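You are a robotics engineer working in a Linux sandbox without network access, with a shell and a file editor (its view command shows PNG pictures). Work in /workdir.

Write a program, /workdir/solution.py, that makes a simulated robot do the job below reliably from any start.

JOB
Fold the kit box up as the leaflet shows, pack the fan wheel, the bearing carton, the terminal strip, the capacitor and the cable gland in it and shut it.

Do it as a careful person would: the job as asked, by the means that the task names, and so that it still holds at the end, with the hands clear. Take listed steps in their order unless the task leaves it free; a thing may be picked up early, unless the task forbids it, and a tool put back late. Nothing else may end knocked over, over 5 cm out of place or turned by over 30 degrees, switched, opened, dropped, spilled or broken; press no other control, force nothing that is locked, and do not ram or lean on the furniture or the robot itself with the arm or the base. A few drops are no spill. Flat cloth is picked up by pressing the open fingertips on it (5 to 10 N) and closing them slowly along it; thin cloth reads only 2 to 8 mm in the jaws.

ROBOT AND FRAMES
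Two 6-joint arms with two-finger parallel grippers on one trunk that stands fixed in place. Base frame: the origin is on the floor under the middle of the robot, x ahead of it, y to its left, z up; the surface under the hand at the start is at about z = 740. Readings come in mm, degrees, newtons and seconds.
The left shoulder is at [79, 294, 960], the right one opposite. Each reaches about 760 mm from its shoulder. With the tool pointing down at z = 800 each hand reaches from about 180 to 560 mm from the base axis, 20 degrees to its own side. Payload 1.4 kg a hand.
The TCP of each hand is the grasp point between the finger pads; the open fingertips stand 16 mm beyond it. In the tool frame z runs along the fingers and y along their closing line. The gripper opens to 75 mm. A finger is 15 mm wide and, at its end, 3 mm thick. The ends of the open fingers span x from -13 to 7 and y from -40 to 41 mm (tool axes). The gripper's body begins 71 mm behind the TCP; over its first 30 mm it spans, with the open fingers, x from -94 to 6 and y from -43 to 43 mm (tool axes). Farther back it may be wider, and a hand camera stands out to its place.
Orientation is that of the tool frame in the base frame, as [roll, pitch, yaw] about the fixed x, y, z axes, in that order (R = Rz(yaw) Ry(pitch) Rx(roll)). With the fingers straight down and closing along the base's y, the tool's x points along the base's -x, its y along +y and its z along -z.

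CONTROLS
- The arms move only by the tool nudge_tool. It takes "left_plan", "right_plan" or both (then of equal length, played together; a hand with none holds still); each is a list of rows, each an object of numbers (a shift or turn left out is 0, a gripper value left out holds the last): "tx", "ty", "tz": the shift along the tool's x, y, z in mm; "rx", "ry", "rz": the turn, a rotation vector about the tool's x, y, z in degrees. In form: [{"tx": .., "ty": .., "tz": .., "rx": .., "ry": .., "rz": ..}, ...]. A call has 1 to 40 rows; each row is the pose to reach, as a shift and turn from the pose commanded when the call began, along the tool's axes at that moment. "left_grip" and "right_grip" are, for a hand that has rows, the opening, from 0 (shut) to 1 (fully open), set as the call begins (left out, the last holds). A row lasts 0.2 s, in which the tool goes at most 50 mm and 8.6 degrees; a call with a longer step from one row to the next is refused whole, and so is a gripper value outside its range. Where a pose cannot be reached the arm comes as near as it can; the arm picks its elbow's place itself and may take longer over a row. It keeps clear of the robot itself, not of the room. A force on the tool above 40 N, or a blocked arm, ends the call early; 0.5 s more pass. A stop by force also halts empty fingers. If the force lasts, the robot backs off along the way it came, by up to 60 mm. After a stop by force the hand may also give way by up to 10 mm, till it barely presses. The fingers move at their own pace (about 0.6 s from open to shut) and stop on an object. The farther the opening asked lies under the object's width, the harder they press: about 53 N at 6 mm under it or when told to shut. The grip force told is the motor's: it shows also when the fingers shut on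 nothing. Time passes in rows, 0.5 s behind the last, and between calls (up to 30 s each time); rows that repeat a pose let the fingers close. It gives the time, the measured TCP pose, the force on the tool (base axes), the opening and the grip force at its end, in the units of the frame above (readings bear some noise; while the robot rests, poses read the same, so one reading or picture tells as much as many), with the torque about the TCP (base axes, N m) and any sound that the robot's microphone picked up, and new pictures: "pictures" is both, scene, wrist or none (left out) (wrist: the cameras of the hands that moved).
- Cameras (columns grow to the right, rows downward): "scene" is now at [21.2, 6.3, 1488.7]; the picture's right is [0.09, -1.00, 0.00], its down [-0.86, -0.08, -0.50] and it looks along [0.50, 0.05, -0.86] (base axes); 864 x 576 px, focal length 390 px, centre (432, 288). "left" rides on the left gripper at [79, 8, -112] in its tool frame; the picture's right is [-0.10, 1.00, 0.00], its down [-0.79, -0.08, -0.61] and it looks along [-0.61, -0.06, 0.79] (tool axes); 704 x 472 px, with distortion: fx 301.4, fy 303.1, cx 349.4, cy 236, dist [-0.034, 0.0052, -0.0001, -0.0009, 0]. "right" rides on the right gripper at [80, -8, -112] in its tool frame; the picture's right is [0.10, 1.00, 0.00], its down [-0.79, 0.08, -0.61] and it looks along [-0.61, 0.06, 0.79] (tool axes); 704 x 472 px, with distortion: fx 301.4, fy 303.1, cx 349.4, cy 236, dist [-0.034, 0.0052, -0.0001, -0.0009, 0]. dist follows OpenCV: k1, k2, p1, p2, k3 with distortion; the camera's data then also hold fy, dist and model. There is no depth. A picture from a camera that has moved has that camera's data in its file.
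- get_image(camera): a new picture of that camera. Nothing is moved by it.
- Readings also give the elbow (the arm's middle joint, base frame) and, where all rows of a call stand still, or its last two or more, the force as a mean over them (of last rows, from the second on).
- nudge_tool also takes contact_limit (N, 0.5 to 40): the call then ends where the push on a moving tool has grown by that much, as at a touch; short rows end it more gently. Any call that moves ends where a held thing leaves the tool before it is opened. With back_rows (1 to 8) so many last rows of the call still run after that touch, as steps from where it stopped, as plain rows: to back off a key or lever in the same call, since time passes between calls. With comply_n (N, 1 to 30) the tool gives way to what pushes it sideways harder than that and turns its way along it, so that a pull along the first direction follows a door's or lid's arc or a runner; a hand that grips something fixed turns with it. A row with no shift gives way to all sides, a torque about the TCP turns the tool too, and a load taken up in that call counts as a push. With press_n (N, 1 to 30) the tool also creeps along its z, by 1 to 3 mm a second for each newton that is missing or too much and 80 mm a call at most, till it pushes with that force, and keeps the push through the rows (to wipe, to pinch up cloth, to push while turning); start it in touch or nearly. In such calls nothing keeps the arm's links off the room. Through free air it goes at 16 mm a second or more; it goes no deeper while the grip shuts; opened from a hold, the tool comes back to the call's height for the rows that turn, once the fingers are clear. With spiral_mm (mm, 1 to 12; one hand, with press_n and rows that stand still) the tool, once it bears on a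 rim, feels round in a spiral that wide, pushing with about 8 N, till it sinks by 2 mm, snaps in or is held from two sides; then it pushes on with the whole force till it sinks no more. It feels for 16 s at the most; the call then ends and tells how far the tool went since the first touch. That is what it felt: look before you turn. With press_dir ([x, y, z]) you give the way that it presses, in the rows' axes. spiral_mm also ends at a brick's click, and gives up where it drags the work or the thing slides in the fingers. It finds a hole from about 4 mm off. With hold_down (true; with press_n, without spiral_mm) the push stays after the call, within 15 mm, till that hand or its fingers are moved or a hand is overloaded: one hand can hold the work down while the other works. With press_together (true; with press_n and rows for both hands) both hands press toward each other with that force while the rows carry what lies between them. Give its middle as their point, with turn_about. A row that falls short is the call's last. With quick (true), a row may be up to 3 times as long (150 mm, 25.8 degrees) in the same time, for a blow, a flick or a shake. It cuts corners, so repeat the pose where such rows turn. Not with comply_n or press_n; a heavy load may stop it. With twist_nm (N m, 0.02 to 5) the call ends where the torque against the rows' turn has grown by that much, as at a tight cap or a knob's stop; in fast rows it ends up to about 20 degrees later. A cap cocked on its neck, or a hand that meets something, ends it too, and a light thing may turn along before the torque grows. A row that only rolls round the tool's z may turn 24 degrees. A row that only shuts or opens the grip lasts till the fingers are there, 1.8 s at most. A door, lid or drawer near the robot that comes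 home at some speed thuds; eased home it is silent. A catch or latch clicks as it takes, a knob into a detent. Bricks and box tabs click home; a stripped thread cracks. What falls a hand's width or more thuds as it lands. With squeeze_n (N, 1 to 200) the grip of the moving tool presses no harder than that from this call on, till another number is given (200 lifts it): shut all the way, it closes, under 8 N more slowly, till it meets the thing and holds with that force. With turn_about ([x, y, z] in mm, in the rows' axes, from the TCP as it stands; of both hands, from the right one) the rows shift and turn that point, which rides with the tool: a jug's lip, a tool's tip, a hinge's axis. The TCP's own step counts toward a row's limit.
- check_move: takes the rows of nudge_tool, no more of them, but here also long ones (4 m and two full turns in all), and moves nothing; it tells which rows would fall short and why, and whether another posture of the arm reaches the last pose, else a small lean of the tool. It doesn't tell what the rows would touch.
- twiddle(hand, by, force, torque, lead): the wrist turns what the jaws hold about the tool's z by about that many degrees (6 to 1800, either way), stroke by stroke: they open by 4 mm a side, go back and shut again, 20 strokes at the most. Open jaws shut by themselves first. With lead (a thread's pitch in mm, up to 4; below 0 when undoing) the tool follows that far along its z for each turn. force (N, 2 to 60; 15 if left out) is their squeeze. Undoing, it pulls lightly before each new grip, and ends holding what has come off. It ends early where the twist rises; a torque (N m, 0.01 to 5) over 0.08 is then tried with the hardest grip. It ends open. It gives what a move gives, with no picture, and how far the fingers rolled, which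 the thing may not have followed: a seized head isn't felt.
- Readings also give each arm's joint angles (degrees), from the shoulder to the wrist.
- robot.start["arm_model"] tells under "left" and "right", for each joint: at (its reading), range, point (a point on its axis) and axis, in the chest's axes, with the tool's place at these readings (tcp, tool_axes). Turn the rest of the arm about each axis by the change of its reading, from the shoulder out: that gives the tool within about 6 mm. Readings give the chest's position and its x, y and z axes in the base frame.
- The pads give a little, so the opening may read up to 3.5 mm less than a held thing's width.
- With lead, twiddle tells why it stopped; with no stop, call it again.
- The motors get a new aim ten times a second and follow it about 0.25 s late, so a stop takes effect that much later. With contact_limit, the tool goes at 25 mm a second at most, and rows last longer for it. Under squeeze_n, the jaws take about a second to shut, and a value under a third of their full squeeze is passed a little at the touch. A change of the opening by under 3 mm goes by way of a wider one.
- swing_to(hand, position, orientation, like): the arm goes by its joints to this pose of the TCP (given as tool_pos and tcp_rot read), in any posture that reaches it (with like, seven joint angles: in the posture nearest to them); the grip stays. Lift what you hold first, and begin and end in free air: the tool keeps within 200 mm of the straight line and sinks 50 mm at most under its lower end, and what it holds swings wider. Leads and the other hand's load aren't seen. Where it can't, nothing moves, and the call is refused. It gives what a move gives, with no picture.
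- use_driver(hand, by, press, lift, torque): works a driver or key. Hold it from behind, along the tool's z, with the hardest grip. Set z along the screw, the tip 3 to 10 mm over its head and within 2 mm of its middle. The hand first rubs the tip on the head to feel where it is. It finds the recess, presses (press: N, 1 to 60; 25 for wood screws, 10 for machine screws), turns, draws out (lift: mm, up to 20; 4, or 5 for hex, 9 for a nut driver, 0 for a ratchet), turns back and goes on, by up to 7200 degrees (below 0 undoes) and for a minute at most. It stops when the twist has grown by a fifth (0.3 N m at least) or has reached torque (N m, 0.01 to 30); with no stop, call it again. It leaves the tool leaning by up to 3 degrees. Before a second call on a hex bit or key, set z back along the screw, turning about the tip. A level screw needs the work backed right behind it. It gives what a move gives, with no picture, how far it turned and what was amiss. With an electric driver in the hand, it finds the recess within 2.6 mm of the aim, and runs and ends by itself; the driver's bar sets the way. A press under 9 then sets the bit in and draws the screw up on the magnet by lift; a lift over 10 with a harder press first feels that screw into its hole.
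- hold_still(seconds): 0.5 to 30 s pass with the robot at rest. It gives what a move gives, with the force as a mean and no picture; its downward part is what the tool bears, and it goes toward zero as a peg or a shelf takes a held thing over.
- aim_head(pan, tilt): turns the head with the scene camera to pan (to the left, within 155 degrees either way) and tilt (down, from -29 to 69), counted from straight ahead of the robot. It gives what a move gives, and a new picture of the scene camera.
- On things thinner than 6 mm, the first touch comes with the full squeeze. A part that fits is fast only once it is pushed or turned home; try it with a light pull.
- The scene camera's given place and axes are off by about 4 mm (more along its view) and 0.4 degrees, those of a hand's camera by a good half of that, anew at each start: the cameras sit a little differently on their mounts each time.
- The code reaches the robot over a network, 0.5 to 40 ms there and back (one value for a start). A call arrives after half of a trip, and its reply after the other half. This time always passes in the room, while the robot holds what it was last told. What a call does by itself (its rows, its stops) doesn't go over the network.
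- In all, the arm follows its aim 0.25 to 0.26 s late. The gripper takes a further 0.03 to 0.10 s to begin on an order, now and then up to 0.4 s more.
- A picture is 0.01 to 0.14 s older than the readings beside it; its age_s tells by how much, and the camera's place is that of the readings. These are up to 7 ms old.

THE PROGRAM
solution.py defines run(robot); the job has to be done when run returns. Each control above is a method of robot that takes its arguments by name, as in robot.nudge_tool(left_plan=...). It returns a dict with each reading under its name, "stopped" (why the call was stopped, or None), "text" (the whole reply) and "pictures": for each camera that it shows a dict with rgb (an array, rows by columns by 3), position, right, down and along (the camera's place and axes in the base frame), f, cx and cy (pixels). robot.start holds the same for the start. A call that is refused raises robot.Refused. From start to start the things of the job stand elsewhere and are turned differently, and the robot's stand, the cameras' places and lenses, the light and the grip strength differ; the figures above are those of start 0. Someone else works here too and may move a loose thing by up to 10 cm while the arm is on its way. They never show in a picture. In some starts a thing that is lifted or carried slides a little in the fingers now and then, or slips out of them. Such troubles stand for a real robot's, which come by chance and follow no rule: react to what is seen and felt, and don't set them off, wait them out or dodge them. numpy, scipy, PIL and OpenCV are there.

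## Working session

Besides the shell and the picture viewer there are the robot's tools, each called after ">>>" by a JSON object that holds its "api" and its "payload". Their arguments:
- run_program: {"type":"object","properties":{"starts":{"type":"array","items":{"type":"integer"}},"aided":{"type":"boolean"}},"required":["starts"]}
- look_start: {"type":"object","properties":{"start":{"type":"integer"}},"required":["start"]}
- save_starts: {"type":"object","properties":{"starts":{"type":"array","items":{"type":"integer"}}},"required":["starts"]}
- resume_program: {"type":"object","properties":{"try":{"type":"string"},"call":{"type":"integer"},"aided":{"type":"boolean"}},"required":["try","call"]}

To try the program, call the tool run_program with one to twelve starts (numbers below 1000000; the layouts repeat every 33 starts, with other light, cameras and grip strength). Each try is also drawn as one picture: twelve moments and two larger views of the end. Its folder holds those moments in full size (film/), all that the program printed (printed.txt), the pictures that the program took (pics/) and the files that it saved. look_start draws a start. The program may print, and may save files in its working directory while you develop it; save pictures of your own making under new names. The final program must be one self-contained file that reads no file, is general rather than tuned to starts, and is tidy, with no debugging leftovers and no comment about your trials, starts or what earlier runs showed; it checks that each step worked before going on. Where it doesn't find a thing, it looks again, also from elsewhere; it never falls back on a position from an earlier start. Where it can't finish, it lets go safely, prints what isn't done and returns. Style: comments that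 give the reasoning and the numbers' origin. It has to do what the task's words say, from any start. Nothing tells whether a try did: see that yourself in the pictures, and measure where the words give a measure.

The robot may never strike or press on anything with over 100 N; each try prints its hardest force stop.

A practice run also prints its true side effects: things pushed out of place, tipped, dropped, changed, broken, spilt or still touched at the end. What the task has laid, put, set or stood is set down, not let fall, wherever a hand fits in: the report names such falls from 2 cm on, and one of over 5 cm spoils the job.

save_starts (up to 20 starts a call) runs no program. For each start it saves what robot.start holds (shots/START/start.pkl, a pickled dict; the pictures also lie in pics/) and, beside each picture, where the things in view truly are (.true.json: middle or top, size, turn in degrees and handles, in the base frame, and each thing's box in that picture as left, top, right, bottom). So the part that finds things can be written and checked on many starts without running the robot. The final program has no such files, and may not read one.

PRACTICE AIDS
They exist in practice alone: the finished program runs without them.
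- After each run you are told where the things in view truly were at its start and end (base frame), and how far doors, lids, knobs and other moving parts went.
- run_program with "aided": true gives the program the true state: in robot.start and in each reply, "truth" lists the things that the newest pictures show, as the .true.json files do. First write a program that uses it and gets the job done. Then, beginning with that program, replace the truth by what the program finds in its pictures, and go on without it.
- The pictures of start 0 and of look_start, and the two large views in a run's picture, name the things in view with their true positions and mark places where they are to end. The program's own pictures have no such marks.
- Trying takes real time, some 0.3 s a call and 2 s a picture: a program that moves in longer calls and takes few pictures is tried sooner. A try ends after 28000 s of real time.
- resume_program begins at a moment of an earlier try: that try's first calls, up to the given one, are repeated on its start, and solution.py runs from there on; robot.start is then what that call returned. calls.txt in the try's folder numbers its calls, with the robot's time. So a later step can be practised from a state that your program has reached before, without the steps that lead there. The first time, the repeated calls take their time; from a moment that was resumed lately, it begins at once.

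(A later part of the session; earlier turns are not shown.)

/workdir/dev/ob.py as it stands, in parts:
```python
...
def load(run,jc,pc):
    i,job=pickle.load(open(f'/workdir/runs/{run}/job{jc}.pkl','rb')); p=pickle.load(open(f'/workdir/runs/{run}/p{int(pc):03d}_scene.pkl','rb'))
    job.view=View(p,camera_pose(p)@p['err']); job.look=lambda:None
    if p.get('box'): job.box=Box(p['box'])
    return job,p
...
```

```bash
cd /workdir && cat src/f_parts.py src/g_folds.py
```

```text
# ---------------------------------------------------------------------------------- table and parts

def blurred(image, mm):
    return cv2.GaussianBlur(image.astype("float32"), (0, 0), mm / MAP_CELL)


def surroundings(image):
    """The median of a map of log colours over 90 mm, in which no part is left."""
    return cv2.medianBlur(np.clip(image * 100 + 150.5, 0, 255).astype("uint8"), 45) / 100 - 1.5


def peaks(image, least):
    """Each local maximum of a map above a bound: its value, the cells round it and its place."""
    image = image.astype("float32")
    for row, column in np.argwhere((image > least) & (image == cv2.dilate(image, np.ones((9, 9))))):
        window = np.s_[max(row - 9, 0):row + 10, max(column - 9, 0):column + 10]
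        weight = np.maximum(image[window] - image[row, column] / 2, 0)
        yield image[row, column], window, np.array([np.average(axis[window], weights=weight)
                                                    for axis in (MAP_X, MAP_Y)])


def circle_round(image, mm):
    """For each cell of a map, the values at eight points on a circle round it."""
    return np.array([np.roll(image, np.round(mm / MAP_CELL * np.array([cos(a), sin(a)])).astype(int),
                             (0, 1)) for a in range(0, 360, 45)])


def greyish(colour):
    """Whether a patch has little of the capacitor's white, the fan's black or the carton's blue."""
    light = colour.mean(2)
    return ((light > 0.22).mean() < 0.15 and (light < -1).mean() < 0.2
            and (colour[..., 2] - colour[..., 0] > 0.25).mean() < 0.15)


def distance_to(mask):
    """For each cell of the map, mm to the nearest cell of the mask."""
    return MAP_CELL * cv2.distanceTransform((~mask).astype("uint8"), cv2.DIST_L2, 5)


class Table:
    """The table's top up to its edges and to the leaflet's foot, as the first pictures show it."""

    def __init__(self, view, box):
        smooth = blurred(np.nan_to_num(view.mapped(view.colour), nan=-2), 2.5)
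        slope = np.sqrt(sum(np.gradient(smooth, axis=axis) ** 2 for axis in (0, 1)).mean(2))
        even = grown((slope < 0.012) & (abs(smooth.mean(2)) < 0.45)
                     & (abs(smooth[..., 0] - smooth[..., 2]) < 0.14), -4)
        blank = paint([cell_of(outline) for outline in box.outlines()]) > 0
        count, labels = cv2.connectedComponents(even.astype("uint8"))
        # The floor may be of the table's colour, but it does not lie beside the blank's middle.
        beside = np.bincount(labels[grown(blank, 20) & even & (abs(MAP_X - 450) < 130)],
                             minlength=count)
        bare = grown(np.isin(labels, np.nonzero(beside > 0.1 * beside.sum())[0]), 6)
        self.top = binary_fill_holes(grown(grown(bare | grown(blank, 2), 8), -8))
        # With the bays filled that parts near an edge leave, for looking and for the far edge.
        self.wide = distance_to(distance_to(self.top) > 60) > 60
        self.wide |= (paint([np.argwhere(self.top)]) > 0) & (MAP_X < 480)
        beyond = ~self.wide & (MAP_X > 520)
        self.far = np.where(beyond, MAP_X, MAP_X.max()).min(0)

    def spare(self, points):
        """How much farther from the robot the points could lie before they meet the leaflet."""
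        return (np.interp(points[:, 1], MAP_Y[0], self.far) - points[:, 0]).min()


class Part:
    """A thing to pack: its size, the hand on whose side it lies, and where it was seen last."""

    def __init__(self, name, size, is_round, berth):
        self.name, self.size, self.round = name, np.array(size, float), is_round
        self.berth = berth                  # u and v in the box, where it lies along v
        self.place, self.yaw = None, 0.0

    @property
    def radius(self):
        return self.size[0] / 2 if self.round else np.hypot(*self.size[:2]) / 2

    def corners(self, place, yaw, heights):
        angles = np.arange(0, 360, 30) if self.round else np.arange(45, 360, 90)
        flat = np.c_[cos(angles), sin(angles)] * self.size[:2] * (0.5 if self.round else 0.5 ** 0.5)
        return apply(on_table(*place[:2], yaw), [[*p, z] for p in flat for z in heights])

    def width(self, facing):
        """Its width between the fingers of a hand with the camera towards `facing`."""
        return self.size[0 if abs(sin(facing - self.yaw)) > 0.7 else 1]

    def skin(self):
        """Points round its top edge."""
        corners = self.corners(self.place, self.yaw, self.size[2:])
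        return np.concatenate(np.linspace(corners, np.roll(corners, 1, 0), 7))

    def cells(self, colour):
        """Which cells of a map have this part's colour.  The bounds lie midway to the next thing's."""
        red, green, blue = np.moveaxis(colour, 2, 0)
        light = colour.mean(2)
        if self.name == "bearing carton":
            return blue - red > 0.25
        if self.name == "terminal strip":
            redness = red - green - 0.8 * (green - blue)        # 0 on the table and on card
            return (redness > 0.08) & (red - green > 0.2) & (blurred(light, 4) > -0.9)
        if self.name == "fan wheel":
            return (light < -0.7) & (abs(red - blue) < 0.3)
        printed = grown(grown(blue - red > 0.25, 6), -6)        # the carton's white letters
        return (light - surroundings(light) > 0.15) & (red - blue < 0.3) & (light > -0.1) & ~printed

    def find(self, view, region):
        """Looks for the part within a mask of the map and notes where it is; False if not seen."""
        searches = [self.blobs]
        if self.name == "cable gland":
            searches = [self.bores] + [self.lumps] * (self.place is not None)

        def worth(find):
            """Nobody moves a part by more than 100 mm, so a find far off must be a very good one."""
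            far = self.place is not None and np.linalg.norm(find[1] - self.place) > 150
            return find[0] - 0.15 * far

        for search in searches:
            finds = [find for find in search(view, region) if worth(find) > 0.55]
            if finds:
                _, place, yaw = max(finds, key=worth)
                self.place, self.yaw = place, yaw
                return True
        return False

    def blobs(self, view, region):
        """Patches of the part's colour, with how well each has the part's outline."""
        # Only the capacitor's top stands out.  Of the others the whole outline does, and seen
        # from any side the middle of that is the middle of the part.
        heights = np.array([0.9 if self.name == "capacitor" else 0, 1]) * self.size[2]
        colour = np.nan_to_num(view.mapped(view.colour, heights.mean()), nan=-3)
        mask = grown(grown(grown(self.cells(colour), 4), -6), 2)
        count, labels, boxes, middles = cv2.connectedComponentsWithStats(mask.astype("uint8"))
        for i in range(1, count):
            row, column = np.round(middles[i, ::-1]).astype(int)
            window = np.s_[max(row - 32, 0):row + 33, max(column - 32, 0):column + 33]
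            blob, area = labels[window] == i, boxes[i, 4] * MAP_CELL ** 2 / self.size[:2].prod()
            if not (region[row, column] and 0.35 < area < 2.5 and blob.shape == (65, 65)):
                continue
            place = MAP_ORIGIN + MAP_CELL * middles[i, ::-1]
            fine = cv2.resize(blob.astype("float32"), None, fx=4, fy=4) > 0.5
            yaws, fits = np.arange(0, 1 if self.round else 180, 2.0), []
            for yaw in yaws:
                outline = view.shadow(self.corners(place, yaw, heights), heights.mean())
                shape = paint([4 * (outline - [row - 32, column - 32]) + 1.5], fine.shape) > 0
                fits.append((shape & fine).sum() / (shape | fine).sum())
            # A part has table or card all round it.
            ring = colour[window][grown(blob, 7) & ~grown(blob, 4)]
            warm = ring[:, 0] - ring[:, 2]
            clear = ((warm > 0.3) | ((ring.mean(1) > -0.7) & (warm > -0.27))).mean()
            yield max(fits) * min(clear / 0.85, 1), place, yaws[np.argmax(fits)]

    def bores(self, view, region):
        """The gland is as grey as the table, but its bore is a dark spot in a light grey ring."""
        colour = np.nan_to_num(view.mapped(view.colour, self.size[2]), nan=-3)
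        light, warm = blurred(colour.mean(2), 1.5), colour[..., 0] - colour[..., 2]
        rim = circle_round(light, 7.2).min(0)       # lines and corners have no light all round
        depth = (rim - light) * region * (abs(blurred(warm, 4)) < 0.2) * (rim > -0.75)
        for value, window, place in peaks(depth, 0.1):
            if greyish(colour[window]):
                yield 0.18 + value, place, 0.0      # bores are over 0.45 deep, other spots under 0.3

    def lumps(self, view, region):
        """Fallen on its side, the gland shows only as a grey lump near where it was last."""
        colour = np.nan_to_num(view.mapped(view.colour), nan=-3)
        odd = colour - surroundings(colour)
        odd = blurred(abs(odd.mean(2)) + 2 * abs(odd[..., 0] - odd[..., 2]), 4)
        lump = circle_round(odd, 5).min(0) - np.sort(circle_round(odd, 27), 0)[-2]
        grey = blurred(abs(colour[..., 0] - colour[..., 2]), 3) < 0.27
        for value, window, place in peaks(lump * region * grey, 0.1):
            if greyish(colour[window]):
                yield 0.5 + min(value, 0.3) - np.linalg.norm(place - self.place) / 900, place, 0.0


def kit_parts():
    """In the order of packing.  The berths leave room for the fingers, the wings and the flap."""
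    return [Part("fan wheel", (50, 50, 16), True, (2, -64)),
            Part("bearing carton", (40, 40, 17), False, (-14, -6)),
            Part("terminal strip", (45, 29, 14), False, (-19, 52)),
            Part("capacitor", (47, 28, 18), False, (29, 48)),
            Part("cable gland", (27, 27, 23), True, (35, -8))]

# ---------------------------------------------------------------------------------- folding
# All aims are in the box frame.  A crease springs back to about half the angle that it was bent
# to (0.6 of it from 140 degrees on), so each is bent far beyond where it is to stay, and held
# there for some seconds.  The forces include 2 N for the friction in the joints.

class Across:
    """Aims in the upright plane across a crease, with the fingers closing in that plane.

    `out` is the distance outward from the crease.  With a `lean` above 0 the fingers point
    outward, and so the hand lies inward.
    """

    def __init__(self, hand, point, outward):
        self.hand, self.point, self.outward = hand, np.r_[point[:2], 0.0], np.array(outward, float)
        along = np.cross(self.outward, UP)
        self.camera_side = along * np.sign(along @ hand.towards_shoulder(self.point))

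    def closing(self, lean):
        return self.outward * cos(lean) + UP * sin(lean)

    def aim(self, out, z, lean=0, push=(0, 0), jaw=0, bearer=1):
        """Puts the outer finger there (the inner one for a jaw below 0), pushing outward and up.

        `bearer` tells where the push acts: 1 at this finger, -1 at the other, 0 between them.
        """
        half = self.closing(lean) * jaw / 2
        force = push[0] * self.outward + push[1] * UP
        return pointing(self.point + out * self.outward + z * UP - half,
                        self.outward * sin(lean) - UP * cos(lean), self.camera_side,
                        force, np.cross(bearer * half, force))

    def under(self, angle, radius, lean, force):
        """Pushes square on the underside of a panel that stands at an angle."""
        return self.aim(radius * cos(angle) + CARD * sin(angle),
                        CARD / 2 + radius * sin(angle) - CARD * cos(angle), lean,
                        (-force * sin(angle), force * cos(angle)))

    @property
    def lean(self):
        fingers = self.hand.now[:3, 2]
        return bearing(-fingers[2], fingers @ self.outward)

    @property
    def outer_finger(self):
        """How far out the outer fingertip is."""
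        tip = self.hand.now[:3, 3] + self.closing(self.lean) * self.hand.jaw / 2
        return (tip - self.point) @ self.outward


def hold_down(hand, place, force, jaw, lean=28, twist=0):
    """Presses the fingertips on flat card, leaning to the hand's own side to leave the other room.

    With a `twist` the hand's body is turned that far away from the robot.
    """
    aim = pointing([*place, CARD], -hand.outward * sin(lean) - UP * cos(lean), hand.outward)
    aim = Aim(aim.frame @ pose(rotation(-twist * hand.side * UP)))
    hand.reach(aim.raised(9), 90, grip=jaw)
    hand.go(aim.pushing(-2 * UP), aim.pushing(force), speed=25)


def slide_box(rig, route):
    """Slides the blank along a route of poses, with the fingertips of both hands pressed on it.

    The fingers grip card better (0.65) than the card grips the table (0.42), and 250 mm apart
    they can turn it too.
    """
    # The card slips a little under the fingers, and so turns by an eighth less than they do.
    moves = [inverse(route[0].frame) @ box.frame @ pose(rotation((box["heading"] - route[0]["heading"]) / 8 * UP))
             for box in route]
    across = 90 - route[len(route) // 2]["heading"]
    spot = 125 * np.array([cos(across), sin(across)])
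    spots = [spot, -spot]
    if max(route[0]["left side"], route[0]["right side"]) > 20:     # keep off the walls and ears
        # Nearer than 262 mm the hand's body would meet the robot's.
        front = max(-91, *((262 - box["x"]) / max(cos(box["heading"]), 0.3) for box in route))
        spots = [(min(front, 0), 15), (140, -20)][::1 if spot[0] < 20 else -1]
    press, paths = 10, {}
    for hand, spot in zip(rig.hands.values(), spots):
        places = [apply(move, [*spot, CARD]) for move in moves]
        drags = [0 * UP, *(0.55 * press * unit(step) for step in np.diff(places, axis=0))]
        paths[hand] = [hand.eased(pointing(place, -0.3 * hand.towards_shoulder(place) - UP,
                                           hand.side * rig.frame[1, :3], drag - press * UP))
                       for place, drag in zip(places, drags)]
        hand.reach(paths[hand][0].raised(9), 90, grip=0)
    rig.move({hand: [path[0].pushing(-2 * UP), path[0]] for hand, path in paths.items()}, speed=25)
    rig.move(paths, speed=60)
    # The soft arms trail by about 4 mm for each newton that is missing.
    trail = {hand: (hand.aim.frame - hand.now)[:3, 3] * [1, 1, 0] for hand in paths}
    if max(map(np.linalg.norm, trail.values())) > 11:
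        rig.move({hand: [hand.aim.pushing(hand.aim.load[0] + trail[hand] / 5)] for hand in paths})
    ends = {hand: Aim(hand.now) for hand in paths}
    rig.move({hand: [end, end.raised(10), hand.eased(end.at_height(85))]
              for hand, end in ends.items()}, speed=120, push=5)


def start_side(plane):
    """Gives a flat side wall its first bend, so that a fingertip gets under it.

    One finger presses the floor down while the other catches the wall's cut edge; squeezing and
    rolling the hand about the pressing finger then lifts that edge.
    """
    hand, tilt = plane.hand, 0

    def press(out, lean, force, bearer, inward, jaw=JAW):
        return plane.aim(out, CARD, lean + tilt, (-inward, -force), -jaw, bearer)

    hand.go(plane.aim(52, 12, -7, jaw=JAW), speed=150, grip=JAW)
    hand.go(plane.aim(52, 0, -7, (0, -2), JAW), plane.aim(44, 0, -7, (-4, -2), JAW), speed=15)
    # The edge as it is felt is surer than as it was seen.
    plane.point += plane.outward * np.clip(plane.outer_finger - 42.2, -6, 6)
    inner = plane.outer_finger - JAW
    hand.go(press(inner, -2, 6, -0.2, 4), press(inner, -2, 25, 0, 4), speed=25, push=4)
    tilt = plane.lean + 2
    hand.go(press(inner, -2, 25, 0.5, 6), grip=0, squeeze=8)
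    hand.go(press(inner, -2, 25, 0.6, 6), press(inner, -2, 25, 1, 6), press(inner, 1, 25, 1, 6),
            turn=2, grip=0, squeeze=17)
    hand.go(press(inner, 19, 25, 1, 5, 71), turn=2, grip=0, squeeze=22)
    caught = plane.outer_finger > 20
    hand.rig.wait(2)
    hand.go(press(inner, 19, 4, 1, 0, 71), push=8, grip=JAW, squeeze=200)
    hand.go(plane.aim(15, 35, 10), plane.aim(50, 35, -10), speed=120, turn=8)
    return caught


def fold_side(hand, angle):
    """Folds up the side wall on this hand's side, which now stands at `angle`."""
    plane = Across(hand, SIDEWAYS * hand.outward, hand.outward)
    hand.swing(plane.aim(14, 80))
    hold_down(hand.other, (15, -70 * hand.side), 3 * hand.outward - 20 * UP, 52)
    for _ in range(4):
        if angle < 8 and not start_side(plane):
            continue
        hand.go(plane.aim(60, 55 if angle > 8 else 35, -10), plane.aim(56, 12, -27),
                speed=100, turn=8, grip=0)
        hand.go(plane.aim(52, 1, -27, (0, -1.5)), speed=15)
        hand.go(plane.aim(43, 1, -27, (-3, -1)), plane.aim(42, 1, -27, (-6.5, -1)),
                plane.aim(38, 12, -27, (-7, 2)), plane.under(50, 34, -25, 5.5), speed=30)
        if plane.outer_finger > 12:             # else the finger has slipped over the wall
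            break
        hand.go(plane.aim(20, 45, -10), plane.aim(52, 45, -10), speed=100)
        angle = 0
    else:
        raise Trouble("the side wall's edge slips off the finger")
    hand.go(*(plane.under(a, radius, -15, force) for a, radius, force in (
        (75, 31, 5), (90, 31, 5), (105, 31, 5.5), (120, 28, 6), (135, 26, 7.5), (153, 26, 13))))
    hand.rig.wait(10)
    hand.go(plane.under(120, 31, -15, 3), plane.under(100, 31, -15, 1), plane.aim(25, 35, -15),
            plane.aim(25, 90, -5), speed=80)
    hand.other.rise()


def straighten_side(hand, angle):
    """Pushes a side wall that has sagged outward a little past upright."""
    plane = Across(hand, SIDEWAYS * hand.outward, hand.outward)
    hand.reach(plane.aim(22 + 45 * cos(angle), 32, -10), 90, grip=0)
    hand.go(plane.aim(6, 32, -10, (-0.5, 0)), plane.aim(0, 32, -10, (-1.5, 0)), speed=80)
    hand.rig.wait(2)
    hand.go(plane.aim(30, 32, -10), plane.aim(30, 90, -10), speed=120)


def fold_ear(hand, end):
    """Sweeps an ear (`end`: -1 front, 1 back) round its upright crease with the shut fingers."""
    def normal(angle):
        return np.array([-end * sin(angle), -hand.side * cos(angle), 0])

    def aim(angle, force=0, radius=33):
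        turned = max(angle, 0)
        place = (np.array([end * 63.2, hand.side * SIDEWAYS, 14]) + radius * normal(angle - 90)
                 - normal(angle) * (5.5 + end))
        # Leaning back lets the tip push, and not the wedge above it on the ear's top edge.
        back = np.interp(turned, [0, 70], [15, 4] if end > 0 else [27, 13])
        lean = about(place, back * np.cross(normal(turned), UP))
        if end > 0:
            upright = pointing(place, -UP, normal(45 + 0.7 * turned), force * normal(angle))
            return hand.eased(Aim(lean @ upright.frame, *upright.load))
        # Leaning along a front ear keeps the hand off the robot's body, and then off the other hand.
        along = np.interp(turned, [55, 100], [np.interp(root[0], [250, 345], [33, 0]), 16])
        lean = lean @ about(place, along * np.cross(normal(turned - 90), UP))
        # The fingers turn with the ear as far as the wrist allows.
        for facing in np.arange(max(turned, 22), 180, 2):
            frame = lean @ pointing(place, -UP, normal(facing + 90)).frame
            if hand.arm.room(hand.rig.frame @ frame) > 3:
                break
        return Aim(frame, force * normal(angle))

    root = apply(hand.rig.frame, [end * 63.2, hand.side * SIDEWAYS, 0])
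    top = 137 if end > 0 else 146               # where the fingers meet the side wall
    hand.reach(aim(-38, radius=38), 80, grip=0)
    hand.go(*(aim(a, np.interp(a, [-15, 10], [0, 1.6])) for a in np.linspace(-30, top, 15)),
            speed=60, turn=8)
    hand.rig.wait(5)
    hand.go(*(aim(a, np.interp(a, [100, top], [0, 1.6])) for a in np.linspace(top, 70, 7)[1:]),
            *(hand.eased(aim(70).at_height(z)) for z in (45, 80)), speed=100, turn=8)


def fold_ears(hand, ends):
    hold_down(hand.other, (0, -66 * hand.side), -18 * UP, 40)
    for end in ends:
        fold_ear(hand, end)
    hand.other.rise()


def tip_over_wall(holder, end):
    """Gives the front (`end` -1) or back wall (1) its first bend.

    These are too long to be pinched up.  One hand holds the wall flat on the table, and the other
    takes the tray by a side wall and tips it up over that crease.
    """
    hand, top = holder.other, 44
    near = V * np.sign(hand.towards_shoulder(np.zeros(3))[1])
    grasp = np.array([-25.0 * end, 0, 20])
    plane = Across(hand, grasp + SIDEWAYS * near, near)
    plane.camera_side = hand.outward

    def pinch(z=20):
        return plane.aim(1, z).moved(about(grasp, -37 * end * V))

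    def tipped(angle, force):
        aim = pinch().moved(about([end * BACK, 0, CARD / 2], end * angle * V))
        return aim.pushing(force * np.array([end * sin(angle + 12), 0, cos(angle + 12)]))

    hand.swing(pinch(95))
    hand.go(pinch(), speed=120, grip=35)
    hold_down(holder, (85 * end, -12 * near[1]), -23 * UP, 0, lean=39, twist=50)
    hand.go(pinch(), grip=0, squeeze=200)
    # One aim more is checked than is used, to keep a margin to the other arm.
    way = hand.feasible([tipped(5, 2)] + [tipped(a, 4) for a in (12, 20, 28, 35, 38, 41, top, 46)])
    hand.go(*way[:-1] or way, speed=80)
    hand.rig.wait(3)
    hand.go(tipped(35, 2), tipped(0.6 * top, 2), speed=80)
    holder.go(Aim(holder.aim.frame), push=8)
    holder.go(holder.aim.moved(pose(place=50 * holder.outward + 100 * UP)), speed=150)
    hand.go(*(tipped(a, 0) for a in np.linspace(0.5 * top, 0, 4)), speed=80)
    hand.go(pinch(), grip=30)
    hand.go(pinch(100), speed=150)


def roll_front(hand):
    """Lifts the front wall, rolls it over the ears and pinches it till its tabs are in the slots."""
    plane, jaw, clicks = Across(hand, (-BACK, 0), -U), 48, hand.rig.clicks

    def rolling(angle, radius=33, force=9):
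        """The inner finger on the inner wall, which is `angle` on from the upright front wall."""
        middle, last = 88 + angle / 2, 88 + angle
        out = WALL * cos(88) + 6.9 * cos(middle) + radius * cos(last) + 1.5 * sin(last)
        z = 1.5 + WALL * sin(88) + 6.9 * sin(middle) + radius * sin(last) - 1.5 * cos(last)
        push = last + min(0, 0.3 * (60 - angle))
        return plane.aim(out + 3 * max(0, cos(angle)), z, 0,
                         (-force * sin(push), force * cos(push)), -jaw)

    hand.swing(plane.aim(110, 90, -12))
    hold_down(hand.other, (40, 0), [-2, 0, -23], 12, lean=32)
    hand.go(plane.aim(110, 22, -12), speed=150, grip=0)
    hand.go(plane.aim(92, 24, -12, (-2, 0)), plane.aim(82, 40, -12, (-5, 2)),
            plane.aim(63, 62, -8, (-5, 1)), plane.aim(37, 79, 0, (-4.5, 0)))
    # The outer finger now keeps the front wall upright, and the inner one rolls the rest over.
    hand.go(plane.aim(13, 81, 0, (-4.5, -1), -jaw), rolling(15, force=5), rolling(25, force=8),
            grip=jaw)
    hand.go(rolling(45), rolling(65), rolling(90), rolling(110), rolling(128, 36),
            plane.aim(-27, 18, 0, (4, -8), -jaw), plane.aim(-25, 11, 0, (6, -8), -jaw))
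    hand.go(plane.aim(-4, 12, 0, (0, -2)), speed=60, grip=0, squeeze=200)
    hand.rig.wait(2)
    # The tabs now stand over their slots.  Under a light grip the fingers slide down the two
    # walls, and drag the inner one down into the slots.
    hand.go(plane.aim(-4, 11, 0, (0, -4)), grip=0, squeeze=17)
    hand.go(plane.aim(-4, 6, 0, (0, -26)), push=2)
    hand.rig.wait(3)
    hand.go(plane.aim(-4, 6, 0, (0, -6)), push=6)
    hand.go(plane.aim(-4, 6, 0, (0, -6)), grip=40, squeeze=200)
    hand.go(plane.aim(-4, 12), plane.aim(-4, 75), speed=120)
    hand.other.rise()
    if hand.rig.clicks < clicks + 2:            # one for each tab; a press on top may yet seat them
        hand.other.park()
        hand.go(plane.aim(-3.5, 75), grip=0)
        hand.go(plane.aim(-3.5, 50, 0, (0, -2)), plane.aim(-3.5, 48, 0, (0, -22)), speed=40)
        hand.rise()
```

```bash
cd /workdir && cat dev/go.sh dev/mk.sh dev/k.sh; ls dev; cat dev/harness.py 2>/dev/null | head -120; cat solution.py; ls runs | tail -30
```

```text
#!/bin/sh
# go.sh "kwargs": writes the dev solution
sh /workdir/dev/mk.sh; python -m pyflakes /workdir/dev/kit.py 2>/dev/null
printf "import sys; sys.path.insert(0,'/workdir/dev')\nimport harness\ndef run(robot): harness.run(robot,$1)\n" > /workdir/solution.py
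#!/bin/sh
cat /workdir/src/[a-z]_*.py > /workdir/dev/kit.py
#!/bin/sh
# k.sh DIR from to [width] [strip-regex]: compact log
awk -v a=$2 -v b=$3 '{ if ($1 ~ /^[0-9]+$/) n=$1; if ($1=="==") n=$2; if (n>=a && n<=b && $1!="took" && (($2!="swing" && $2!="get_i" && $2!="hold_") || /STOP|sound|click/)) print }' /workdir/runs/$1/log.txt | sed -E "s/ nudge / /; s/\.([] ])/\1/g; s/rot\[[-01 ]*\] //g; s/ [lr][bf]e=[0-9]*//g; s/ [lr]s=(8[5-9]|9[0-2])//g; s/the force on the tool passed.*/40N/; s/approached as far as the arm can//; s/${5:-@@}//g" | cut -c1-${4:-170}
__pycache__
blank_mean.npy
blank_med.png
cal24.pkl
cal3.pkl
calfit1.py
calfit2.py
calres13.pkl
calres2.pkl
calres24.pkl
calres29.pkl
calres8.pkl
dry.py
ed.py
feas.py
fg.py
fing.py
flatfit.py
fp.py
full.py
geom.py
go.sh
harness.py
hp.py
k.sh
kin.py
kit.py
l.sh
lg.py
lidk.py
mk.sh
mont.py
ob.py
pc.py
pin.py
rect.py
rig.py
s2.py
s3.py
s4.py
s5.py
sp.py
st.py
steps.py
steps_f.py
steps_old.py
survey.py
sv.py
t.py
top.py
tp.py
util.py
v.py
vt.py
"""dev harness: logging, truth comparison, resume"""
import sys,os,glob,pickle,time,traceback,warnings; sys.path.insert(0,'/workdir/dev'); warnings.filterwarnings('ignore')
import numpy as np, kit
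from kit import *
np.set_printoptions(precision=1,suppress=True,linewidth=200)
AB={c:''.join(w[0] for w in c.split()) for c in CREASES}; TN={'left lid wing':'left wing','right lid wing':'right wing','lid flap':'flap'}
def fmt(b): return '(%.0f,%.0f,%.0f) '%(b['x'],b['y'],wrap(b['heading']))+' '.join('%s=%.0f'%(AB[c],b[c]) for c in CREASES if abs(b[c])>2)
def tru(T):
    o={}
    for t in T or []:
        n=t['name'][8:]
        if t['name']=='kit box': o.update(x=t['centre'][0],y=t['centre'][1],heading=t['yaw']+90)
        elif 'now' in t: o[TN.get(n,n)]=t['now']
    return o
class Spy:
    def __init__(s,robot,n): s.r=robot; s.n=n; s.start=robot.start; s.Refused=robot.Refused; s.job=None; s.truth=None; s.film=False; s.log=open('log.txt','w',buffering=1)
    def __getattr__(s,k):
        def f(**a):
            if s.film and k=='nudge_tool': a['pictures']='both' if a.get('pictures') else 'scene'
            s.n+=1; r=getattr(s.r,k)(**a); j=s.job; line='%d %s'%(s.n,k[:5])
            for c,p in (r.get('pictures') or {}).items():
                pickle.dump(dict(p,truth=r.get('truth'),err=j.rig.camera_error,box=j.box and j.box.values),open(f'p{s.n:03d}_{c}.pkl','wb'))
                if c=='scene': s.truth=r.get('truth')
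            if 'left_tool_pos' in r:
                j.rig.readings.update(r); fr=sys._getframe(1); names=[]
                while fr and len(names)<1:
                    if fr.f_code.co_name not in('call','move','go','swing','turn_joints','reach','rise','park','look','wait','<lambda>') : names.append('%s:%d'%(fr.f_code.co_name,fr.f_lineno))
                    fr=fr.f_back
                line+=' '+names[0]
                for h in j.rig.hands.values():
                    if h.name+'_plan' in a:
                        n=h.now; line+=' |%s aim%s got%s rot%s F%s jaw%.1f'%(h.name[0],h.aim.frame[:3,3].round().astype(int),n[:3,3],turn_of(n@inverse(h.aim.frame)).round().astype(int),(-np.array(h.reading('ft_force'))@j.rig.frame[:3,:3]).round().astype(int),h.jaw)
                if s.film and r.get('truth'): line+=' '+' '.join('%s=%.0f'%(AB.get(k,k[0]),v) for k,v in tru(r['truth']).items() if abs(v)>2)
            extra=[l[:220] for l in r['text'].split('\n') if l.split(':')[0] not in r or 'heard' in l or 'out of reach' in l]
            if r.get('stopped'): extra.append('STOP '+r['stopped'])
            s.log.write(' '.join(line.split()+extra).replace('[ ','[')+'\n')
            return r
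        return f
def mend(job):
    if not hasattr(job,'gaze'): job.gaze=np.array([0,58]); job.rig.gaze=(0,58); job.lid_home=False; job.rig.obstacles=job.box.skin()
    return job
def run(robot,resume=None,stop=None,film=(),patch=None):
    """resume=(run,call) or {start-key:(run,call)}"""
    first=0
    if resume:
        first,job=pickle.load(open('/workdir/runs/%s/job%d.pkl'%resume,'rb')); spy=Spy(robot,resume[1]); job.rig.robot=spy; job.rig.readings.update(robot.start); job.rig.clicks=0
    if resume: mend(job)
    if not resume: spy=Spy(robot,0); job=Job(spy)
    spy.job=job; ob=Job.observe
    def observe(self,*a,**k):
        ob(self,*a,**k); T=tru(spy.truth); e=Edges(self.box,self.view).found()
        spy.log.write('  OBS %s ag%.2f  ERR %s\n'%(fmt(self.box),np.nanmean(e),' '.join('%s%+.0f'%(AB.get(k,k[0]),wrap(self.box[k]-v) if k=='heading' else self.box[k]-v) for k,v in T.items() if k in POSE or abs(self.box[k]-v)>3.5)))
    Job.observe=observe
    if patch: patch(job)
    out=[]
    for i,(name,step,*args) in list(enumerate(job.steps()))[first:]:
        job.rig.robot=None; v=job.view; job.view=None; keep=job.rig.readings.pop('pictures',None); pickle.dump((i,job),open(f'job{spy.n}.pkl','wb')); job.rig.robot=spy; job.view=v
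        if stop and stop in name: break
        if job.view is None and i: job.view=job.rig.look(job.gaze)
        spy.film=any(f in name for f in film); n0=spy.n; t=time.time(); c=time.process_time(); spy.log.write('== %d %s\n'%(n0,name))
        try: step(*args)
        except Exception as e:
            print('FAILED',name,'@%d'%n0,'call',spy.n,repr(e) if isinstance(e,Trouble) else traceback.format_exc()[-700:]); break
        finally: spy.log.write('   took %d calls %.0fs cpu %.0fs\n'%(spy.n-n0,time.time()-t,time.process_time()-c))
    print('end',job.box and fmt(job.box))
import sys; sys.path.insert(0,'/workdir/dev')
import harness
def run(robot): harness.run(robot,film=('shut the',))
082_start2
082_start22
082_start29
083_start2
084_start2
085_start2
086_start1
086_start10
086_start11
086_start12
086_start15
086_start22
086_start3
086_start4
086_start5
086_start6
086_start7
086_start9
087_start10
087_start13
087_start14
087_start16
087_start17
087_start18
087_start19
087_start20
087_start22
087_start3
087_start6
087_start8
```

```bash
cd /workdir && sh dev/k.sh 087_start8 447 475 230 | head -50; echo; sh dev/k.sh 087_start13 400 999 230 | grep -A22 "shut the" | head -40
```

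```text
  OBS (371,-18,-89) fw=90 wt=80 iw=99 bw=36 l=32 f=60 lw=91 rw=82 ag0.92  ERR x+6 y+4 h+0 rw-5 lw+8
== 447 shut the lid
449 lower_lid:1548 |l aim[-69 0 28] got[-69.4 -1.1 28.7] F[1 1 0] jaw0.0 x=365 y=-22 h=-89 wt=79 fw=90 iw=100 bw=35
451 lower_lid:1550 |r aim[169 0 64] got[169.3 -0.1 64.3] F[0 0 0] jaw59.9 x=365 y=-22 h=-89 wt=79 fw=90 iw=100 l=34 f=62 bw=35 rw=87
452 lower_lid:1551 |l aim[-69 0 28] got[-65.1 0.4 31 ] F[6 0 -1] jaw0.0 |r aim[59 0 64] got[59.7 -1.6 67.7] rot[-1 2 0] F[-8 -1 -1] jaw59.9 x=365 y=-23 h=-89 wt=79 fw=91 iw=100 bw=91 l=39 f=62
453 lower_lid:1554 |l aim[-69 0 28] got[-66.6 0.4 30.3] F[4 1 0] jaw0.0 |r aim[44 0 53] got[44.7 -0.1 51 ] F[-3 1 -3] jaw60.1 x=365 y=-23 h=-89 wt=79 fw=90 iw=100 bw=91 l=65 f=62
454 both:1578 |l aim[-101 0 120] got[-102.5 -1.6 116.7] F[1 0 1] jaw0.0 |r aim[47 0 54] got[46.8 0.7 51.8] F[0 -1 -2] jaw60.1 x=365 y=-22 h=-89 bw=90 l=62 f=62 wt=79 fw=90 iw=100 rw=87 lw=86
455 both:1578 |l aim[-39 0 80] got[-39.2 -0.6 76.2] F[0 -1 -1] jaw50.2 |r aim[47 0 54] got[44.8 -1.2 53.5] F[0 0 0] jaw59.9 x=365 y=-22 h=-89 f=65 bw=90 l=70 wt=79 iw=100 fw=90
456 both:1578 |l aim[-26 0 74] got[-19.2 0.8 77.8] rot[0 -2 0] F[4 -1 -2] jaw50.4 |r aim[47 0 54] got[43.5 -1.3 54.6] F[-6 1 3] jaw60.2 x=365 y=-21 h=-90 f=110 l=70 bw=87 wt=79 iw=100 fw=90 rw=87
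457 both:1578 |l aim[-29 0 57] got[-23 1 54.7] F[6 0 -3] jaw50.4 |r aim[47 0 54] got[43.7 -1.3 54.4] F[-5 0 1] jaw60.3 x=365 y=-21 h=-90 f=112 l=82 wt=79 bw=87 iw=100 fw=90
458 both:1578 |l aim[-31 0 53] got[-24 0 58.2] rot[-1 -3 -1] F[7 1 -12] jaw51.9 |r aim[47 0 54] got[44.1 -1.1 54.4] F[-6 1 1] jaw60.5 x=366 y=-20 h=-90 f=106 l=82 bw=86 wt=79 iw=100 fw=90
459 both:1578 |l aim[-54 0 86] got[-49.7 -0.2 85.6] F[-1 0 0] jaw50.0 |r aim[47 0 54] got[46.7 -0.6 53.3] F[1 1 0] jaw59.9 x=364 y=-14 h=269 f=64 bw=86 l=69 wt=79 iw=100 fw=90
460 press_home:1599 |l aim[-70 0 43] got[-69.8 -1.7 45.9] F[3 0 -9] jaw49.8 |r aim[47 0 54] got[34.9 -1.3 60.7] rot[0 3 1] F[-3 1 0] jaw60.0 x=364 y=-12 h=269 wt=79 f=28 iw=100 fw=90 bw=90 l=86
462 press_home:1604 |l aim[-71 0 109] got[-69.8 -1.5 107.5] F[1 0 0] jaw50.1 |r aim[72 0 79] got[71.6 -1.7 76 ] F[0 -1 1] jaw60.0 x=364 y=-11 h=269 f=46 bw=83 l=65 wt=79 iw=100 fw=90
467 press_home:1597 |l aim[-56 0 86] got[-55.6 -0 88.5] F[0 0 -1] jaw50.1 x=364 y=-11 h=269 wt=79 iw=100 fw=90 f=47 l=51
469 press_home:1598 |r aim[70 0 79] got[64.2 1.7 93.6] rot[1 2 0] F[-2 0 -4] jaw59.7 x=363 y=-7 h=269 l=65 wt=79 f=47 iw=100 fw=90 bw=58 rw=87 lw=84
470 press_home:1599 |l aim[-72 0 43] got[-81.6 -6.8 26.8] rot[-1 2 0] F[1 0 -1] jaw50.2 |r aim[45 0 54] got[26.6 6.1 82.6] rot[1 7 1] F[-2 1 -3] jaw59.7 x=367 y=29 h=269 wt=79 l=64 iw=100 fw=90 bw=61 f=58
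472 press_home:1604 |l aim[-73 0 109] got[-75.9 -0.1 105.1] F[0 0 0] jaw50.0 |r aim[70 0 79] got[67.5 -1.7 79.2] F[0 0 1] jaw59.8 x=367 y=27 h=269 l=52 wt=79 bw=53 iw=100 fw=90 f=45 rw=87

== 443 shut the lid
445 lower_lid:1548 |l aim[-69 0 28] got[-68.7 -1.2 29.7] F[1 0 0] jaw0.0 x=367 y=-19 h=-89 wt=80 fw=89 iw=99 bw=36
447 lower_lid:1550 |r aim[169 0 64] got[169.1 -0.2 62.9] F[0 0 -1] jaw59.6 x=367 y=-19 h=-89 wt=80 fw=90 iw=99 l=25 f=56 bw=36 rw=86
448 lower_lid:1551 |l aim[-69 0 28] got[-64.4 -1.4 31.3] F[7 1 -1] jaw0.0 |r aim[59 0 64] got[60.8 -1.6 66.8] F[-8 0 -1] jaw59.7 x=366 y=-21 h=-89 wt=80 fw=91 iw=99 bw=91 l=35 f=56 rw=86 lw=86
449 lower_lid:1554 |l aim[-69 0 28] got[-66.2 -0.8 30.5] F[3 -1 0] jaw0.0 |r aim[44 0 53] got[45.8 -0.5 50.4] F[-3 0 -2] jaw60.2 x=367 y=-20 h=-89 wt=80 fw=90 iw=99 bw=91 l=67 f=56 rw=87 lw=87
450 both:1578 |l aim[-100 0 120] got[-103.5 -1.9 118.2] F[1 1 0] jaw0.0 |r aim[48 0 54] got[48.1 0.6 52.7] F[0 0 -3] jaw60.0 x=366 y=-18 h=-89 bw=90 l=61 f=56 wt=80 fw=90 iw=99 rw=87 lw=86
451 both:1578 |l aim[-38 0 80] got[-38.6 0.3 76.5] F[1 1 -1] jaw49.7 |r aim[48 0 54] got[46.4 0.1 55.3] F[1 -1 1] jaw59.9 x=366 y=-18 h=-89 f=61 bw=90 l=71 wt=80 iw=99 fw=89 rw=88 lw=87
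452 both:1578 |l aim[-25 0 74] got[-22.2 0.8 75.7] F[5 -3 -3] jaw50.4 |r aim[48 0 54] got[44.7 -1 55.7] F[-8 0 -2] jaw60.2 x=366 y=-18 h=-89 f=101 bw=88 l=73 wt=80 iw=99 fw=89 lw=87 rw=87
453 both:1578 |l aim[-28 0 57] got[-25.8 0.6 53.9] F[7 1 -1] jaw50.4 |r aim[48 0 54] got[44.9 -1 55.7] F[-8 0 -2] jaw60.2 x=366 y=-18 h=-89 f=101 wt=80 l=84 bw=88 iw=99 fw=89 lw=87 rw=88
454 both:1578 |l aim[-29 0 53] got[-26.6 0.6 43.6] F[5 2 -6] jaw49.1 |r aim[48 0 54] got[44.9 -0.9 55.8] F[-6 -1 0] jaw60.2 x=366 y=-18 h=-89 wt=81 l=95 bw=88 f=83 iw=99 fw=90 lw=88 rw=88
455 both:1578 |l aim[-53 0 86] got[-53.3 -0.2 82.9] F[-1 -2 0] jaw49.7 |r aim[48 0 54] got[47.2 -0.5 54.2] F[0 0 0] jaw59.3 x=367 y=-14 h=-89 bw=87 wt=81 l=95 iw=99 f=83 fw=90 rw=88 lw=88
456 press_home:1599 |l aim[-69 0 43] got[-70.6 -3.4 36.2] F[3 1 -6] jaw49.6 |r aim[48 0 54] got[42.1 -1.6 57.6] rot[0 2 0] F[-6 -1 -1] jaw60.0 x=367 y=-14 h=-89 wt=81 fw=90 iw=99 f=82 bw=87 l=96 rw=88 lw=88
458 press_home:1604 |l aim[-70 0 109] got[-70.2 -1.8 106 ] F[-1 0 0] jaw49.7 |r aim[73 0 79] got[74.2 -0.8 75.9] F[0 -1 1] jaw59.5 x=367 y=-14 h=-89 bw=87 wt=81 l=96 iw=99 fw=90 f=82 rw=88 lw=88
```

```bash
cd /workdir && cat dev/v.py; cat dev/ob.py; ls runs/087_start8 | head -80 | tr '\n' ' '
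```

```text
#!/usr/bin/env python3
"""v.py RUN spec...   spec = NNNc (c in s,l,r) or a-b:c ; montage to pics/a.png"""
import sys,glob,cv2,numpy as np,os
run=sorted(glob.glob(f'/workdir/runs/{sys.argv[1]}*'))[0]
N={'s':'scene','l':'left','r':'right'}; fs=[]; W=int(os.environ.get('W',470)); C=int(os.environ.get('C',3))
for a in sys.argv[2:]:
    if '-' in a:
        lo,hi=map(int,a[:-1].split('-')); fs+=[f for i in range(lo,hi+1) for f in glob.glob(f'{run}/p{i:03d}_{N[a[-1]]}.pkl')]
    else: fs+=glob.glob(f'{run}/p{int(a[:-1]):03d}_{N[a[-1]]}.pkl')
ims=[]
for f in fs:
    im=__import__('pickle').load(open(f,'rb'))['rgb'][:,:,::-1].copy()
    if 'scene' in f:
        x0,y0,w=map(int,os.environ.get('CROP','260,130,345').split(',')); im=im[y0:y0+w*2//3,x0:x0+w]
    else: im=im[::-1,::-1]
    im=cv2.resize(im,(W,W*2//3),interpolation=cv2.INTER_CUBIC if im.shape[1]<W else cv2.INTER_AREA); im=(255*(im/255)**.8).astype('uint8')
    cv2.putText(im,os.path.basename(f)[1:6],(4,18),0,.6,(0,0,255),2); ims.append(im)
while len(ims)%C and len(ims)>C: ims.append(ims[0]*0)
cv2.imwrite('/workdir/pics/a.png',np.vstack([np.hstack(ims[i:i+C]) for i in range(0,len(ims),C)]))
"""offline observe: ob.py RUN JOBCALL PICCALL 'python expr using job'"""
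import sys,pickle,time,warnings; sys.path.insert(0,'/workdir/dev'); warnings.filterwarnings('ignore')
from harness import *
def load(run,jc,pc):
    i,job=pickle.load(open(f'/workdir/runs/{run}/job{jc}.pkl','rb')); p=pickle.load(open(f'/workdir/runs/{run}/p{int(pc):03d}_scene.pkl','rb'))
    job.view=View(p,camera_pose(p)@p['err']); job.look=lambda:None
    if p.get('box'): job.box=Box(p['box'])
    return job,p
def show(job,boxes,crop=(290,200,300),W=600,out='/workdir/pics/a.png'):
    ims=[]
    for b in boxes:
        x0,y0,w=crop; k=W/w; im=cv2.resize(job.view.picture['rgb'][y0:y0+w*2//3,x0:x0+w,::-1],None,fx=k,fy=k,interpolation=cv2.INTER_CUBIC); im=(255*(im/255)**.8).astype('uint8')
        if b is not None:
            e=Edges(b,job.view)
            for p,a in zip(e.pixels,e.found()): cv2.circle(im,tuple(np.round((p+.5-[x0,y0])*k-.5).astype(int)),1,(255,0,0) if np.isnan(a) else (0,int(255*a),int(255*(1-a))),-1)
        ims.append(im)
    cv2.imwrite(out,np.hstack(ims))
if __name__=='__main__':
    job,p=load(*sys.argv[1:4]); t=time.process_time(); exec(sys.argv[4]); print(fmt(job.box),'ag %.2f'%job.agreement,'%.1fs'%(time.process_time()-t)); print(' true',{AB.get(k,k):round(v) for k,v in tru(p['truth']).items()})
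calls.txt film film.png job0.pkl job104.pkl job115.pkl job139.pkl job163.pkl job181.pkl job199.pkl job206.pkl job227.pkl job245.pkl job266.pkl job284.pkl job292.pkl job30.pkl job311.pkl job330.pkl job349.pkl job367.pkl job379.pkl job391.pkl job4.pkl job413.pkl job425.pkl job437.pkl job447.pkl job56.pkl log.txt p003_scene.pkl p004_scene.pkl p006_left.pkl p008_left.pkl p010_left.pkl p012_left.pkl p014_left.pkl p016_left.pkl p018_left.pkl p020_left.pkl p022_left.pkl p024_left.pkl p026_left.pkl p028_left.pkl p030_scene.pkl p032_right.pkl p034_right.pkl p036_right.pkl p038_right.pkl p040_right.pkl p042_right.pkl p044_right.pkl p046_right.pkl p048_right.pkl p050_right.pkl p052_right.pkl p054_right.pkl p056_scene.pkl p068_scene.pkl p080_scene.pkl p092_scene.pkl p104_scene.pkl p115_scene.pkl p139_scene.pkl p163_scene.pkl p181_scene.pkl p199_scene.pkl p206_scene.pkl p216_scene.pkl p227_scene.pkl p245_scene.pkl p266_scene.pkl p284_scene.pkl p292_scene.pkl p311_scene.pkl p330_scene.pkl p349_scene.pkl p367_scene.pkl p379_scene.pkl p391_scene.pkl 
```

```bash
cd /workdir && python - <<'E'
import glob,pickle,cv2,numpy as np,sys
sys.path.insert(0,'dev')
ims=[]
for s in (3,6,13,16,17,20,8,18,19):
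    f=sorted(glob.glob(f'runs/087_start{s}/p*_scene.pkl'))[-1]
    p=pickle.load(open(f,'rb')); im=p['rgb'][200:400,300:600,::-1]
    im=cv2.resize(im,(450,300),interpolation=cv2.INTER_CUBIC).copy()
    cv2.putText(im,f'{s} {f[-13:-10]}',(4,18),0,.6,(0,0,255),2); ims.append(im)
cv2.imwrite('pics/a.png',np.vstack([np.hstack(ims[i:i+3]) for i in (0,3,6)]))
E
```

```text
(no output)
```

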